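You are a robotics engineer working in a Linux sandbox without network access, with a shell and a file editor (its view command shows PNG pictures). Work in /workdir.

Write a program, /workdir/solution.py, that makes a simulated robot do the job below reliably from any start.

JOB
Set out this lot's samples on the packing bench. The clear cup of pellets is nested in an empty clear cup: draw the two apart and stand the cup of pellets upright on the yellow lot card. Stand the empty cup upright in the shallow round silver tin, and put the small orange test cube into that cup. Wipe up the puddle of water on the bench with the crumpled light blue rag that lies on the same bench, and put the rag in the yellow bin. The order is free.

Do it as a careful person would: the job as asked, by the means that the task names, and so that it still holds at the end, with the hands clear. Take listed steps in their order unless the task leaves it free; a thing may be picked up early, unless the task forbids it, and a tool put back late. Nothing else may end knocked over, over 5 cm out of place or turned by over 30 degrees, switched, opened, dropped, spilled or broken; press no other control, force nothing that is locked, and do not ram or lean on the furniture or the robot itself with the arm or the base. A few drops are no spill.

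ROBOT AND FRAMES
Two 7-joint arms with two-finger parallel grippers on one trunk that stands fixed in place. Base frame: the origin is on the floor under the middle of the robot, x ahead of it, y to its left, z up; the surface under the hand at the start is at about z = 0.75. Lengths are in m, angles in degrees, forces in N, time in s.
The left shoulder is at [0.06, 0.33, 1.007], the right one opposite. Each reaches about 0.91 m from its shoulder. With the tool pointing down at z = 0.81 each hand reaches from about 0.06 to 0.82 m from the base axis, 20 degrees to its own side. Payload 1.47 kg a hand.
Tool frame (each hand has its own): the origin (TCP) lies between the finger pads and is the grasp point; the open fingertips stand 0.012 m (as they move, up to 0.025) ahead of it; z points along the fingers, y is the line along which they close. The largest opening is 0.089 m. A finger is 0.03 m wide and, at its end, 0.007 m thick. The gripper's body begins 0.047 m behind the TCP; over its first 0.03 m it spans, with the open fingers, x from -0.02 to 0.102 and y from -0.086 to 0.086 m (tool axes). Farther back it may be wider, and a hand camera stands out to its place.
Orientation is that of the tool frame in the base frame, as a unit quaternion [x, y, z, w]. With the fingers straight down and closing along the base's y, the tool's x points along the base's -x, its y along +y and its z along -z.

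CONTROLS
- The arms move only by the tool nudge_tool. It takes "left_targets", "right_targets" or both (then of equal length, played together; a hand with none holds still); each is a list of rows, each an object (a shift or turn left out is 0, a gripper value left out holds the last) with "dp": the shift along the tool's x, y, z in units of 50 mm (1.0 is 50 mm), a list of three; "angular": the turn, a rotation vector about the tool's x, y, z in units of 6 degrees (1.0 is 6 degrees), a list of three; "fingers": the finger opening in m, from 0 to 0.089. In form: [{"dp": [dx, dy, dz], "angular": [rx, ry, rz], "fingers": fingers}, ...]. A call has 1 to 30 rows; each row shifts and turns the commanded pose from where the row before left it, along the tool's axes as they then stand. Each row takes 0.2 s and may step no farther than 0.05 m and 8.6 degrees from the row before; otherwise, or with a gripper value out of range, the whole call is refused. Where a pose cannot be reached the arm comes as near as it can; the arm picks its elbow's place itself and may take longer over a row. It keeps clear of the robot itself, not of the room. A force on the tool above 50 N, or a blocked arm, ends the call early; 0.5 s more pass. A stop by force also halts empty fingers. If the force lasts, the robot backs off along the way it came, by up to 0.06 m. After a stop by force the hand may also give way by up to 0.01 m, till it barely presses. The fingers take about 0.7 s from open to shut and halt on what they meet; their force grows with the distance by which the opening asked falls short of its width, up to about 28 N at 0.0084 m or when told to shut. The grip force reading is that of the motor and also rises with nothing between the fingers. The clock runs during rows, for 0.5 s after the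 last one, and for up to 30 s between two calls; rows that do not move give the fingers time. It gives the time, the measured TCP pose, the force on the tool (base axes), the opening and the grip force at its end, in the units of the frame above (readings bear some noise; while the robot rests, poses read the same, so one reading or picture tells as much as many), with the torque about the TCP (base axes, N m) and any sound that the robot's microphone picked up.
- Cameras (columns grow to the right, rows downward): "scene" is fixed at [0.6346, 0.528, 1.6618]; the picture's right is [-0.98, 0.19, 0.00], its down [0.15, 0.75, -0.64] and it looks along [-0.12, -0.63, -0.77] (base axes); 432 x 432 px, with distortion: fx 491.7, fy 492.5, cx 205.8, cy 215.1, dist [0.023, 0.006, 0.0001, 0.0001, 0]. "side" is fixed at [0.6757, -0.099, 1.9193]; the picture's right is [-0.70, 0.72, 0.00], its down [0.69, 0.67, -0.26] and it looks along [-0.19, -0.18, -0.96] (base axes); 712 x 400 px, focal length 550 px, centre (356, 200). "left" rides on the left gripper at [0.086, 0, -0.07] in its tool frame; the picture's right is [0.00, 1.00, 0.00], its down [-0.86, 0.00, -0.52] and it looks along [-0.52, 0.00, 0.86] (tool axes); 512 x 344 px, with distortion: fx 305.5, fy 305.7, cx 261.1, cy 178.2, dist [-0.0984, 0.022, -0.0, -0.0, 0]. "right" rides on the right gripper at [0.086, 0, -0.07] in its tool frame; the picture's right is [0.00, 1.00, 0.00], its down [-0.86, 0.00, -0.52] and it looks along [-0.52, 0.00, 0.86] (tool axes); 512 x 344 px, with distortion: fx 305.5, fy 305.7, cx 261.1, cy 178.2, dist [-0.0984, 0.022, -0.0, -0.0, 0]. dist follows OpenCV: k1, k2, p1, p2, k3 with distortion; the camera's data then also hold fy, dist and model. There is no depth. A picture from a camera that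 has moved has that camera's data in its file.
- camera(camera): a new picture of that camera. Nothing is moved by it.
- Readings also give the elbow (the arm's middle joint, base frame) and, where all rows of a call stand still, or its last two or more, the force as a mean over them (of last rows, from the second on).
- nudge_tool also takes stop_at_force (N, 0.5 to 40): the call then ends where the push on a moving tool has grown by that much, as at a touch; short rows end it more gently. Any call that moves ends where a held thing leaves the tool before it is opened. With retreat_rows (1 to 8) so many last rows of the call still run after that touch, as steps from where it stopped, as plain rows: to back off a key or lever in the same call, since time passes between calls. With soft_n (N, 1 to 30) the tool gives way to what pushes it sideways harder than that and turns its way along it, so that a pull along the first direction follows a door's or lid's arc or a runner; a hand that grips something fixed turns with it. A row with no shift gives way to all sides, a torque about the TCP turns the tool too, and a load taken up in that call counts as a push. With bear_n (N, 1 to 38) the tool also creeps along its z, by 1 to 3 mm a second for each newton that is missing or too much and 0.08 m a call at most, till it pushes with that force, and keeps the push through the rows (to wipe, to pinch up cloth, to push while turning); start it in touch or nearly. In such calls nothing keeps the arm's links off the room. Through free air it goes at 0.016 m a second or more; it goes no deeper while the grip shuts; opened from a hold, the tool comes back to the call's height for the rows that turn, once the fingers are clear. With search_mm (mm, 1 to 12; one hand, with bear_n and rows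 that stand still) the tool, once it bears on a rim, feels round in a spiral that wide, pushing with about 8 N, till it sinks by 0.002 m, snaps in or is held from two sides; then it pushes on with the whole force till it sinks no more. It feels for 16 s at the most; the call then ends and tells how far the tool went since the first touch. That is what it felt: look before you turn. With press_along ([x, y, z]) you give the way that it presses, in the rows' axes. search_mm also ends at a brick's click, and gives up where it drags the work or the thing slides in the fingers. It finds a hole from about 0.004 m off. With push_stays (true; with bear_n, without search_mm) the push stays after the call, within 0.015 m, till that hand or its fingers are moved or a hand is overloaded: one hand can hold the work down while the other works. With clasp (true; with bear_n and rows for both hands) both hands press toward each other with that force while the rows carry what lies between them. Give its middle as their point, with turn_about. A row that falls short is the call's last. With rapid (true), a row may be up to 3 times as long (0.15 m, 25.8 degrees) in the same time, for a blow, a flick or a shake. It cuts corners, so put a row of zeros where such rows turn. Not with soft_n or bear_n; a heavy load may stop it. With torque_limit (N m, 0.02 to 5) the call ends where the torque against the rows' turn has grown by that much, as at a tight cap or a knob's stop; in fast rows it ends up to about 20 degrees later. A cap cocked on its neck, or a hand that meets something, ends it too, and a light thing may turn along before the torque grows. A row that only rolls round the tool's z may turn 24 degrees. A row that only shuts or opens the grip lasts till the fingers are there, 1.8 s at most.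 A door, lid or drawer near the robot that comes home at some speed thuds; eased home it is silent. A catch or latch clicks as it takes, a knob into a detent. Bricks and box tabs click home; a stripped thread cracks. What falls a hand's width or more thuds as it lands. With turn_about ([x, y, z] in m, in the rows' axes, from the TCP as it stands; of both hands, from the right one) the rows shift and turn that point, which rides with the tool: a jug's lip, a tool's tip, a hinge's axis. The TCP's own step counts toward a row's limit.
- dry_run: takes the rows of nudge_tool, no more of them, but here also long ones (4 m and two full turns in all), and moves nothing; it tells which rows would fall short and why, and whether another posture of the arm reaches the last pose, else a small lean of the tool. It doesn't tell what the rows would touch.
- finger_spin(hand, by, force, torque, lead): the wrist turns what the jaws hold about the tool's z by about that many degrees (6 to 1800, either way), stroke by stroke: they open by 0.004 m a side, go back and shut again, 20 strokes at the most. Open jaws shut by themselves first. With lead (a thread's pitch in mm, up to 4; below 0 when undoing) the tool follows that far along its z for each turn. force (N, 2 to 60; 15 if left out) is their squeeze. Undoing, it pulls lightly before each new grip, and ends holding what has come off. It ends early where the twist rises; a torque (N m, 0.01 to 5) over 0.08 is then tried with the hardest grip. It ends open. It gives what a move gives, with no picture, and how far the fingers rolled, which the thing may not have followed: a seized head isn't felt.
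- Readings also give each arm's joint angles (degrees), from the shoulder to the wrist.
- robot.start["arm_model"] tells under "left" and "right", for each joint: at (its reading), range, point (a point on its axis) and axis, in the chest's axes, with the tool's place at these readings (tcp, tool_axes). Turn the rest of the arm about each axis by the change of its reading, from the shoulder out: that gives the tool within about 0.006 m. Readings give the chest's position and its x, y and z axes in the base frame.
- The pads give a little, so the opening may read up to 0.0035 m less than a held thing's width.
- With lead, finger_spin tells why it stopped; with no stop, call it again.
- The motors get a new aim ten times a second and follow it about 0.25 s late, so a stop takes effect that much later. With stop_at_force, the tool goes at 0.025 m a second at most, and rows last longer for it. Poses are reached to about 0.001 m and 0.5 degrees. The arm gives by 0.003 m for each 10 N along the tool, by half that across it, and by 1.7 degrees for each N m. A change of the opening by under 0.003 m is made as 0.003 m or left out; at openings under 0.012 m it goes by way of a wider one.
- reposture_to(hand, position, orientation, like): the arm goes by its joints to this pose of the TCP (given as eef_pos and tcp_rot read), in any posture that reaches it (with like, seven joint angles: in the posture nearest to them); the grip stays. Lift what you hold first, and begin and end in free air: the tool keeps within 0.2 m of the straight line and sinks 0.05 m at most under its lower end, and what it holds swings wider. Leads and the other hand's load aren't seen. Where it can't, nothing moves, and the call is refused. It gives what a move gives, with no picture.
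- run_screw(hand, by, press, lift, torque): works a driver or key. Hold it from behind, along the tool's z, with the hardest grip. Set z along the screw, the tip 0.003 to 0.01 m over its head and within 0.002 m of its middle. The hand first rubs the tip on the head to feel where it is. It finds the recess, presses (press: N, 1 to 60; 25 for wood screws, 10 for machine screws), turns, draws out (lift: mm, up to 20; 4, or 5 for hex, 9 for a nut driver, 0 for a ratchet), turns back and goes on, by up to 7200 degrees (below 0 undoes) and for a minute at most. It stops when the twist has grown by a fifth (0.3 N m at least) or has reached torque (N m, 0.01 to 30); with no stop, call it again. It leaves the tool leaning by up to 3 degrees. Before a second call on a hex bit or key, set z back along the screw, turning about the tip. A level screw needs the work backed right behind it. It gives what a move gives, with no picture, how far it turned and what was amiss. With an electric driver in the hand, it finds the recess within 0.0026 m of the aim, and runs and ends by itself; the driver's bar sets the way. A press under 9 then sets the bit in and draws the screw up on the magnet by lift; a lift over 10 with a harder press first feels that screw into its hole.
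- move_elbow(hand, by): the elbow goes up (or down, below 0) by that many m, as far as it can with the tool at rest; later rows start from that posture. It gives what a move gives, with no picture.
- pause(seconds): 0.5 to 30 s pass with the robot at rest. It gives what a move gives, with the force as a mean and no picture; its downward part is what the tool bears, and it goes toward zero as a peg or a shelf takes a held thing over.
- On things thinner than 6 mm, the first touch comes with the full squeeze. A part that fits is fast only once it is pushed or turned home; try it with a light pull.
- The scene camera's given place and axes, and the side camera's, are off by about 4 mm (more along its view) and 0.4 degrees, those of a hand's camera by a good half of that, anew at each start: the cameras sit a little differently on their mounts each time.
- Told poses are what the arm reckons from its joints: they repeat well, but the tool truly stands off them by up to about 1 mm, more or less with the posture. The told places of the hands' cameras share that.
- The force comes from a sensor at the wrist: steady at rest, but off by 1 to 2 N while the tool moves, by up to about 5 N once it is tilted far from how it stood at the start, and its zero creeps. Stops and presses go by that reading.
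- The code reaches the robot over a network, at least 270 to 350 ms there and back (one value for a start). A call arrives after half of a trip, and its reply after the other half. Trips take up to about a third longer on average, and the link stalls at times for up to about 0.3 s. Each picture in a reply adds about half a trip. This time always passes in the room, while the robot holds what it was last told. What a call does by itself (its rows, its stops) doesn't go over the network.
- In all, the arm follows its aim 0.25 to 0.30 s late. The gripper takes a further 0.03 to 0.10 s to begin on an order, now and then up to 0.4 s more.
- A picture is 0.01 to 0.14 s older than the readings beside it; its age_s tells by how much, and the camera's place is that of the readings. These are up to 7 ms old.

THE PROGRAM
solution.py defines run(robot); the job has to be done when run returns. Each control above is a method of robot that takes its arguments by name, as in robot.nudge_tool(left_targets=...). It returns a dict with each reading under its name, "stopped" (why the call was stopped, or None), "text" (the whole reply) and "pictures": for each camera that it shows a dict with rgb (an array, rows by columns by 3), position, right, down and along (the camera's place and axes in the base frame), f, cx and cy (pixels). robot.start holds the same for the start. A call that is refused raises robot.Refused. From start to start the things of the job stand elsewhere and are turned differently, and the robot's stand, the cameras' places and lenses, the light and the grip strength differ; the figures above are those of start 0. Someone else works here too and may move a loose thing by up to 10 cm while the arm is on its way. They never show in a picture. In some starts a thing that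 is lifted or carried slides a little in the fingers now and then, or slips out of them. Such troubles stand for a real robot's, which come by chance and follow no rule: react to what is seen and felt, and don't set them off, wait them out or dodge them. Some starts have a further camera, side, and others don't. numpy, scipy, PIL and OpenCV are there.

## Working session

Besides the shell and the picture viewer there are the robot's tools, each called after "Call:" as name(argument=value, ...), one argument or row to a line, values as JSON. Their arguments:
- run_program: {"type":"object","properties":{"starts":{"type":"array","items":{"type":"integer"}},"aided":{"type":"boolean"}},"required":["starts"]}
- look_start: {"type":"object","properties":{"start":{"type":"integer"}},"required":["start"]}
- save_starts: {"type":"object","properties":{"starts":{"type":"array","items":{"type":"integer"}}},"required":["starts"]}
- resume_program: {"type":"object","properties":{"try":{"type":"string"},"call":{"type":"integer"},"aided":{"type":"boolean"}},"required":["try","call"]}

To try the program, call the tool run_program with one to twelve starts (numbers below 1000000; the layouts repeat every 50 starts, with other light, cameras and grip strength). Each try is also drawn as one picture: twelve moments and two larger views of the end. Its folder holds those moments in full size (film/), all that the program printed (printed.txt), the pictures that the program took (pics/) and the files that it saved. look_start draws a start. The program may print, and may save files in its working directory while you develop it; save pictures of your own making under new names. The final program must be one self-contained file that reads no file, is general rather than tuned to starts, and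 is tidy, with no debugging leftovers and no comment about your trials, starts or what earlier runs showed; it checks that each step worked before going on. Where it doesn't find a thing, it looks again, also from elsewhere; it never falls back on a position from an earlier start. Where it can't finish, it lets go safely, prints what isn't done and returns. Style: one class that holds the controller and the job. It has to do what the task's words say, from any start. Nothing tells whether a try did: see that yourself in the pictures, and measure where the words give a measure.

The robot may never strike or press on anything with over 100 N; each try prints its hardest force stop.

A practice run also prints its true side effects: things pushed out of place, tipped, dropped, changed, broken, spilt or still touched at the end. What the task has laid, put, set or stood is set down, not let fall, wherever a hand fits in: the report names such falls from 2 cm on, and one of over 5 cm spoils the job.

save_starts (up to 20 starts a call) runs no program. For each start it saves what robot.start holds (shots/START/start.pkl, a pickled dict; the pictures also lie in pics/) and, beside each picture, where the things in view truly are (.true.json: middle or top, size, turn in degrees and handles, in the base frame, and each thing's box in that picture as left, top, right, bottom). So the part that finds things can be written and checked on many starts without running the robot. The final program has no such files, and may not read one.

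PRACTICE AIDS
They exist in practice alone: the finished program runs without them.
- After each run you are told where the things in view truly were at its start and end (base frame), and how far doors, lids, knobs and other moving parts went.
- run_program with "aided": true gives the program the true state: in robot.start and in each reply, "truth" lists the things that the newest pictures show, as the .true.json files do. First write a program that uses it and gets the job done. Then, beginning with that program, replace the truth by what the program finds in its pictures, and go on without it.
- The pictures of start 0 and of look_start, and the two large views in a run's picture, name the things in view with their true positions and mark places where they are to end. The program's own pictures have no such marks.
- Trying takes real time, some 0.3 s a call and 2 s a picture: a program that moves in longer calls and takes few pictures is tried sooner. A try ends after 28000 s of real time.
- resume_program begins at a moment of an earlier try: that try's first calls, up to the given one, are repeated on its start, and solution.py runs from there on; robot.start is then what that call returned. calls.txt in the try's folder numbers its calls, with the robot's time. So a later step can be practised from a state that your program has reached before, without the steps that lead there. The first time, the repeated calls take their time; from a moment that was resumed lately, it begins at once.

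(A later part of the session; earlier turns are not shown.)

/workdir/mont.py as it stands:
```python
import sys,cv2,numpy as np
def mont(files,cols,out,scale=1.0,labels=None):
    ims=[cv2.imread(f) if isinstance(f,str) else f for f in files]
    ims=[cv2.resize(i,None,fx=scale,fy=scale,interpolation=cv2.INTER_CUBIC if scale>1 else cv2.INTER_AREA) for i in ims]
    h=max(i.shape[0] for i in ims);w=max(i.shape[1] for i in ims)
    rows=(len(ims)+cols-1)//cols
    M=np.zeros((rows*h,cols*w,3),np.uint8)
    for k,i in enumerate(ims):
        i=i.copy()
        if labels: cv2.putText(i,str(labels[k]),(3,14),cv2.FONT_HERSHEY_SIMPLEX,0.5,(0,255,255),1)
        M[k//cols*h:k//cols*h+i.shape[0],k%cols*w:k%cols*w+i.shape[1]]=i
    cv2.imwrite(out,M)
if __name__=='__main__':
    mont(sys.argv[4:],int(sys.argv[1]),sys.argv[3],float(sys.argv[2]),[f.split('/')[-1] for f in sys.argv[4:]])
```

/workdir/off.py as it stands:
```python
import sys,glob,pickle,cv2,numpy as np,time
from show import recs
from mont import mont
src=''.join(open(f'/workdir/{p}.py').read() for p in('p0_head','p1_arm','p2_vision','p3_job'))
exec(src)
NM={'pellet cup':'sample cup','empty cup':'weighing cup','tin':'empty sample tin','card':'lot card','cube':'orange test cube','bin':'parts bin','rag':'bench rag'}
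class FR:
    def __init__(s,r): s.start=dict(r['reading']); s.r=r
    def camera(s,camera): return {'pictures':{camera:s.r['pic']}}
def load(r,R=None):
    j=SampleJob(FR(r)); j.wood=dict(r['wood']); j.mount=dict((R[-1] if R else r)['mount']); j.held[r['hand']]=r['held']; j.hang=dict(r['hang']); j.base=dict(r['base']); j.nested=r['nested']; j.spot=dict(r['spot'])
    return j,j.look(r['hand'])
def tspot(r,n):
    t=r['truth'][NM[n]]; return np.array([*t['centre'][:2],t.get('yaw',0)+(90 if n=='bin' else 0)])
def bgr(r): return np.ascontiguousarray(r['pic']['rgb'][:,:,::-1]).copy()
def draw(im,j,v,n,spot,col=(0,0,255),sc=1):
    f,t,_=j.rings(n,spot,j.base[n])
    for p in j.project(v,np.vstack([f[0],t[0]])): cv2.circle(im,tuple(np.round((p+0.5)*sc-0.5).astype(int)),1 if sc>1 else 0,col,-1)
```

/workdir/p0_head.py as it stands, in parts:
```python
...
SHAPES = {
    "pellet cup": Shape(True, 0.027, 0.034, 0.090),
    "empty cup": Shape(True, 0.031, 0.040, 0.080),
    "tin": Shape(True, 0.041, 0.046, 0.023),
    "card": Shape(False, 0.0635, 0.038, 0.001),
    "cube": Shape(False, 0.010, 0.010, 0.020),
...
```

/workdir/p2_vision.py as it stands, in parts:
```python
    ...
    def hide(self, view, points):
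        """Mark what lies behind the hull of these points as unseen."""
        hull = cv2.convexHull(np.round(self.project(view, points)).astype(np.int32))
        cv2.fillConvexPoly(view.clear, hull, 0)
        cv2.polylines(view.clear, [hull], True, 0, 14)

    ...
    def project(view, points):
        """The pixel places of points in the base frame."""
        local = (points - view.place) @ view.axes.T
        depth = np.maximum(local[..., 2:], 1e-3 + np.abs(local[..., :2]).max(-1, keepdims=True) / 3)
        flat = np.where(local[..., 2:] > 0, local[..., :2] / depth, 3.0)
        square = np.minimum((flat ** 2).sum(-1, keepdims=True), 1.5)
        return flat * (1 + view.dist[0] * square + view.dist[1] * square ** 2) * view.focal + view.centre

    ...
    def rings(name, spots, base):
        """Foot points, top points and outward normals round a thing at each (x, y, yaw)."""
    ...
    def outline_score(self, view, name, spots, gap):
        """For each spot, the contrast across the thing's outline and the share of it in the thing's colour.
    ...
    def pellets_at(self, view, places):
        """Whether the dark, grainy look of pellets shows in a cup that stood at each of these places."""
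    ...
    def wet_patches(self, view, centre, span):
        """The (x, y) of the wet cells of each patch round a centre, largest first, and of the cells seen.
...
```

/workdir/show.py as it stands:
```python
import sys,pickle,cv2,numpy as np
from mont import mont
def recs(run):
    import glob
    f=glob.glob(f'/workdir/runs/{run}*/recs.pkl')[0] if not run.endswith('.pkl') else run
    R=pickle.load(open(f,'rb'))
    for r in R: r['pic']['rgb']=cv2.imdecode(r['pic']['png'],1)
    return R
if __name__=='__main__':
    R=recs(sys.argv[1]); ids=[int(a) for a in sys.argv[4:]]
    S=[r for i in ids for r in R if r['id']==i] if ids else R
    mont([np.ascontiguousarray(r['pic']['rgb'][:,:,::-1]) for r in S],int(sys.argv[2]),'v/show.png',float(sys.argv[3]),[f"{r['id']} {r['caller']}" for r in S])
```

View /workdir/v/show.png

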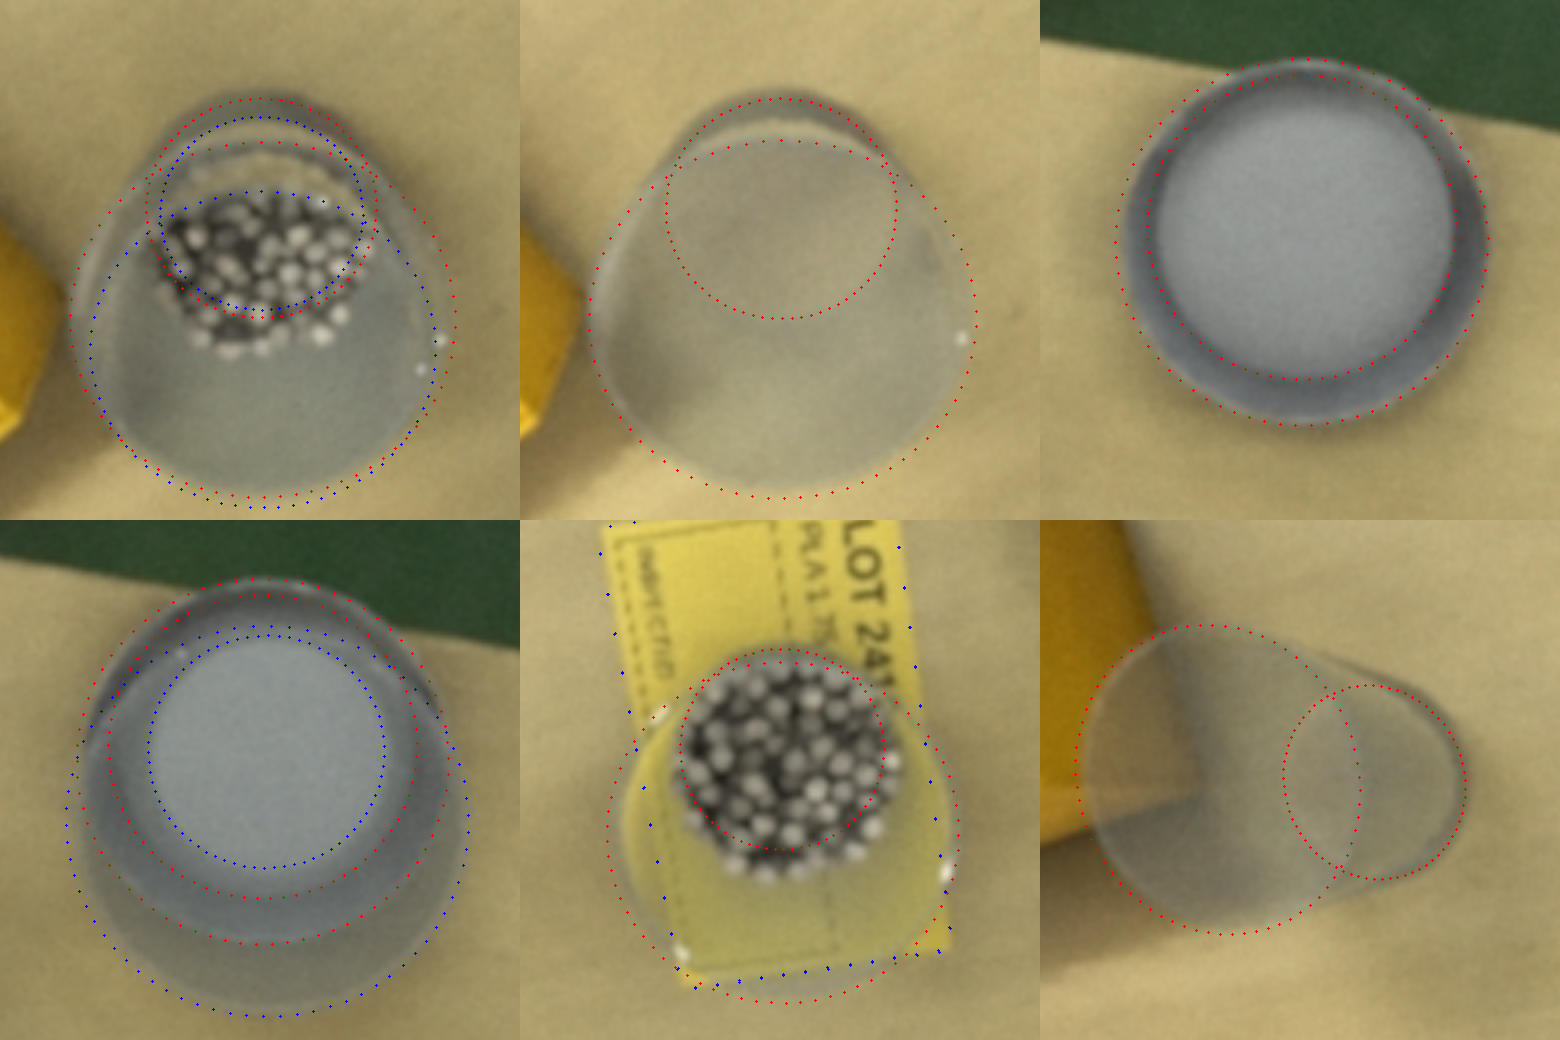

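```bash
cd /workdir && cat > t4.py <<'E'
from off import *
import off
R=recs('012_start1')
V=[]
for r in R[:125]:
    j,v=load(r,R); V.append((r,j,v))
for n,sel,aa,bb in (('empty cup',lambda r:r['id']<102 and not r['held'],np.arange(0.030,0.0361,0.001),np.arange(0.038,0.0411,0.0005)),('tin',lambda r:r['id']<102,np.arange(0.040,0.0471,0.001),np.arange(0.044,0.0471,0.0005)),('pellet cup',lambda r:r['id']>38,np.arange(0.026,0.0321,0.001),np.arange(0.032,0.0351,0.0005))):
    S=np.zeros((len(aa),len(bb))); old=SHAPES[n]
    U=[(r,j,v) for r,j,v in V if sel(r) and j.outline_score(v,n,tspot(r,n),3)[0][0]>0.3][:30]
    for a_i,a in enumerate(aa):
        for b_i,b in enumerate(bb):
            SHAPES[n]=old._replace(a=a,b=b)
            S[a_i,b_i]=np.mean([j.outline_score(v,n,tspot(r,n),1.0)[0][0] for r,j,v in U])
    SHAPES[n]=old
    print(n,len(U),'b',bb); 
    for a,row in zip(aa,S): print('%.3f'%a,row.round(3))
E
python3 t4.py
```

```text
empty cup 25 b [0.038  0.0385 0.039  0.0395 0.04   0.0405 0.041 ]
0.030 [0.545 0.583 0.607 0.614 0.602 0.582 0.548]
0.031 [0.594 0.631 0.656 0.659 0.647 0.624 0.592]
0.032 [0.606 0.642 0.666 0.672 0.656 0.632 0.599]
0.033 [0.595 0.628 0.649 0.654 0.639 0.615 0.579]
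0.034 [0.558 0.588 0.607 0.609 0.595 0.571 0.536]
0.035 [0.503 0.536 0.552 0.55  0.534 0.51  0.476]
0.036 [0.438 0.47  0.489 0.488 0.471 0.444 0.41 ]
tin 22 b [0.044  0.0445 0.045  0.0455 0.046  0.0465 0.047 ]
0.040 [0.384 0.42  0.451 0.472 0.481 0.475 0.449]
0.041 [0.407 0.439 0.465 0.483 0.49  0.481 0.452]
0.042 [0.413 0.444 0.468 0.483 0.487 0.478 0.45 ]
0.043 [0.399 0.428 0.451 0.465 0.469 0.457 0.43 ]
0.044 [0.369 0.398 0.419 0.431 0.434 0.423 0.396]
0.045 [0.335 0.361 0.381 0.393 0.394 0.383 0.357]
0.046 [0.309 0.331 0.349 0.359 0.359 0.346 0.321]
0.047 [0.292 0.311 0.325 0.332 0.331 0.318 0.293]
pellet cup 30 b [0.032  0.0325 0.033  0.0335 0.034  0.0345 0.035 ]
0.026 [0.476 0.539 0.584 0.614 0.62  0.604 0.571]
0.027 [0.527 0.588 0.633 0.66  0.665 0.651 0.612]
0.028 [0.56  0.617 0.66  0.684 0.688 0.672 0.637]
0.029 [0.572 0.629 0.668 0.688 0.69  0.673 0.637]
0.030 [0.562 0.617 0.656 0.675 0.671 0.651 0.615]
0.031 [0.507 0.564 0.602 0.62  0.615 0.594 0.556]
0.032 [0.411 0.466 0.504 0.521 0.514 0.491 0.455]
```

```bash
cd /workdir && sed -i 's/Shape(True, 0.027, 0.034, 0.090)/Shape(True, 0.0285, 0.0338, 0.090)/; s/Shape(True, 0.031, 0.040, 0.080)/Shape(True, 0.032, 0.0395, 0.080)/; s/Shape(True, 0.041, 0.046, 0.023)/Shape(True, 0.0415, 0.046, 0.023)/' p0_head.py && cat > t5.py <<'E'
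from off import *
R=recs('012_start1'); seen=set()
for r in R:
    if r['hand']!='left' or r['id']<39: continue
    key=(tuple(np.round(r['reading']['left_eef_pos'],2)),r['id']>118)
    if key in seen: continue
    seen.add(key)
    j,v=load(r,R); out=[]
    for n,sup in(('pellet cup','card'),('empty cup','tin')):
        if n=='empty cup' and r['id']<118: continue
        j,v=load(r,R)
        s=tspot(r,n); d=v.place-(*s[:2],0.79); ang=np.degrees(np.arctan2(np.hypot(*d[:2]),d[2]))
        a=np.ravel(j.outline_score(v,n,s,3)); pe=j.pellets_at(v,s[None,:2])[0]
        s0=np.ravel(j.outline_score(v,sup,tspot(r,sup),3))
        c=v.clear.copy()
        f,t,_=j.rings(sup,tspot(r,sup),0.75); j.hide(v,np.vstack([f[0],t[0]])); b=np.ravel(j.outline_score(v,n,s,3))
        v.clear=c; f,t,_=j.rings(n,s,j.base[n]); j.hide(v,np.vstack([f[0],t[0]])); s1=np.ravel(j.outline_score(v,sup,tspot(r,sup),3))
        out.append(f'{n} ang {ang:.0f} {a.round(2)} hid {b.round(2)} pel {pe} {sup} {s0.round(2)} hid {s1.round(2)}')
    print(r['id'],np.round(v.tcp,2),' | '.join(out))
E
python3 t5.py
```

```text
40 [0.32 0.18 0.98] pellet cup ang 12 [0.41 0.54] hid [0. 0.] pel True card [0.74 0.57] hid [0.74 0.83]
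44 [0.32 0.18 1.07] pellet cup ang 8 [0.22 0.2 ] hid [0. 0.] pel True card [0.83 0.86] hid [0.78 0.88]
46 [0.35 0.3  1.05] pellet cup ang 18 [0.72 0.69] hid [0.41 0.62] pel True card [0.77 0.84] hid [0.89 0.98]
48 [ 0.35 -0.02  1.05] pellet cup ang 26 [0.92 0.84] hid [0.73 0.81] pel True card [0.77 0.82] hid [0.91 1.  ]
50 [0.36 0.52 1.05] pellet cup ang 41 [0. 0.] hid [0. 0.] pel False card [0. 0.] hid [0. 0.]
52 [0.5  0.12 1.05] pellet cup ang 21 [0.76 0.51] hid [0. 0.] pel True card [0.88 0.93] hid [0.76 0.83]
54 [0.25 0.12 1.05] pellet cup ang 20 [0.74 0.73] hid [0.12 0.16] pel True card [0.74 0.65] hid [0.75 0.83]
56 [ 0.26 -0.13  1.05] pellet cup ang 39 [0. 0.] hid [0. 0.] pel False card [0.39 0.42] hid [0.39 0.42]
90 [0.28 0.31 0.98] pellet cup ang 30 [0.89 0.9 ] hid [0.59 0.69] pel True card [0.72 0.72] hid [0.87 0.93]
92 [ 0.37 -0.06  0.98] pellet cup ang 37 [0. 0.] hid [0. 0.] pel False card [0.62 0.67] hid [0.62 0.67]
95 [ 0.4  -0.08  0.9 ] pellet cup ang 61 [0.72 0.  ] hid [0. 0.] pel False card [0.27 0.29] hid [0.15 0.17]
98 [ 0.4  -0.08  0.85] pellet cup ang 69 [0.06 0.  ] hid [0. 0.] pel False card [0.04 0.04] hid [0. 0.]
101 [ 0.4  -0.08  0.82] pellet cup ang 73 [0. 0.] hid [0. 0.] pel False card [0. 0.] hid [0. 0.]
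109 [0.28 0.31 0.94] pellet cup ang 38 [0.9 0.5] hid [0.62 0.58] pel True card [0.69 0.59] hid [0.86 0.87]
112 [0.28 0.31 0.87] pellet cup ang 49 [0.93 0.24] hid [0.2  0.22] pel True card [0.57 0.54] hid [0.77 0.78]
119 [0.28 0.31 0.98] pellet cup ang 30 [0.9  0.91] hid [0.58 0.67] pel True card [0.73 0.76] hid [0.88 0.96] | empty cup ang 12 [0.77 0.69] hid [0.72 0.72] pel False tin [0.59 1.  ] hid [0.09 0.28]
125 [0.28 0.31 1.07] pellet cup ang 23 [0.68 0.75] hid [0.36 0.47] pel True card [0.73 0.68] hid [0.89 0.98] | empty cup ang 8 [0.85 0.58] hid [0. 0.] pel False tin [0.62 1.  ] hid [0. 0.]
127 [0.35 0.3  1.05] pellet cup ang 18 [0.73 0.69] hid [0.44 0.62] pel True card [0.77 0.84] hid [0.89 0.98] | empty cup ang 5 [0.65 0.57] hid [0. 0.] pel False tin [0.58 1.  ] hid [0. 0.]
129 [ 0.35 -0.02  1.05] pellet cup ang 26 [0.94 0.82] hid [0.71 0.75] pel True card [0.76 0.81] hid [0.92 1.  ] | empty cup ang 41 [0. 0.] hid [0. 0.] pel False tin [0. 0.] hid [0. 0.]
131 [ 0.4  -0.05  0.98] pellet cup ang 37 [0. 0.] hid [0. 0.] pel False card [0. 0.] hid [0. 0.] | empty cup ang 53 [0. 0.] hid [0. 0.] pel False tin [0. 0.] hid [0. 0.]
134 [ 0.54 -0.13  0.91] pellet cup ang 59 [0. 0.] hid [0. 0.] pel False card [0. 0.] hid [0. 0.] | empty cup ang 68 [0. 0.] hid [0. 0.] pel False tin [0. 0.] hid [0. 0.]
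195 [0.26 0.02 0.98] pellet cup ang 30 [0.92 0.71] hid [0.82 0.81] pel True card [0.76 0.73] hid [0.92 1.  ] | empty cup ang 43 [0.19 0.04] hid [0. 0.] pel False tin [0.14 0.11] hid [0.09 0.06]
199 [0.26 0.02 0.89] pellet cup ang 52 [0.97 0.17] hid [0.14 0.14] pel True card [0.7  0.74] hid [0.91 1.  ] | empty cup ang 62 [0. 0.] hid [0. 0.] pel False tin [0. 0.] hid [0. 0.]
202 [0.26 0.02 0.82] pellet cup ang 66 [0.45 0.  ] hid [0. 0.] pel False card [0.6  0.63] hid [0.54 0.59] | empty cup ang 73 [0. 0.] hid [0. 0.] pel False tin [0. 0.] hid [0. 0.]
204 [0.26 0.02 0.79] pellet cup ang 73 [0. 0.] hid [0. 0.] pel False card [0.14 0.17] hid [0.14 0.17] | empty cup ang 78 [0. 0.] hid [0. 0.] pel False tin [0. 0.] hid [0. 0.]
```

```bash
cd /workdir && python3 mont.py 6 0.5 v/show.png $(for s in 2 3 5 7 11 13 17 19 23 29 31 35 37 38 41 43 44 47 49 52 53 55 57 59; do echo shots/$s/pics/000_left.png; done)
```

```text
(no output)
```

View /workdir/v/show.png

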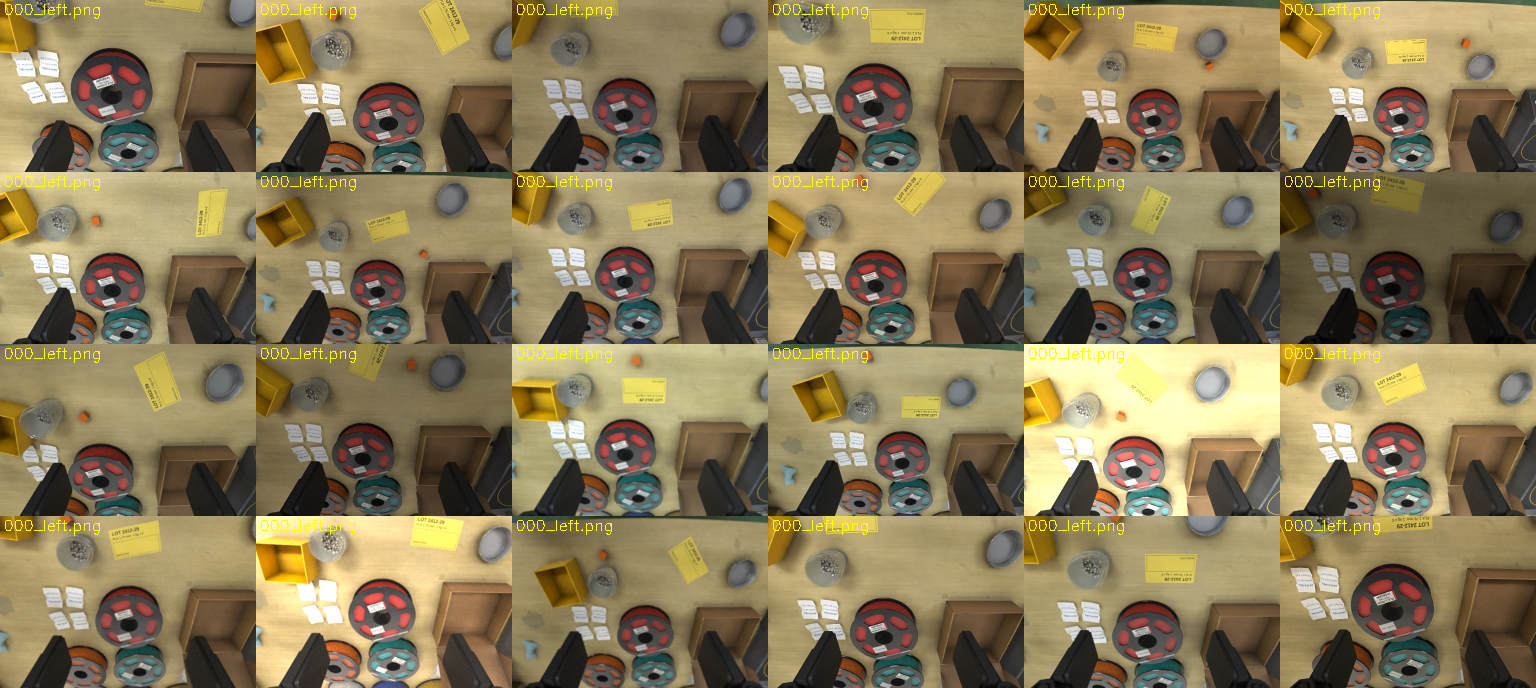

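```bash
cd /workdir && cat > t6.py <<'E'
from off import *
R=recs('012_start1'); ims=[]
for i in (253,255,278,280):
    r=[r for r in R if r['id']==i][0]; j,v=load(r,R)
    P,seen=j.wet_patches(v,(0.58,-0.4),0.24)
    g=cv2.GaussianBlur(v.blue-v.red,(0,0),1)
    im=cv2.applyColorMap(np.clip((g+0.05)/0.2*255,0,255).astype(np.uint8),cv2.COLORMAP_VIRIDIS)
    for p in P:
        for q in j.project(v,np.c_[p,np.full(len(p),0.75)])[::3]: cv2.circle(im,tuple(np.round(q).astype(int)),0,(0,0,255),-1)
    ims+= [bgr(r),im, cv2.cvtColor(np.clip((v.light+0.5)*300,0,255).astype(np.uint8),cv2.COLOR_GRAY2BGR)]
mont(ims,3,'v/show.png')
E
python3 t6.py
```

```text
(no output)
```

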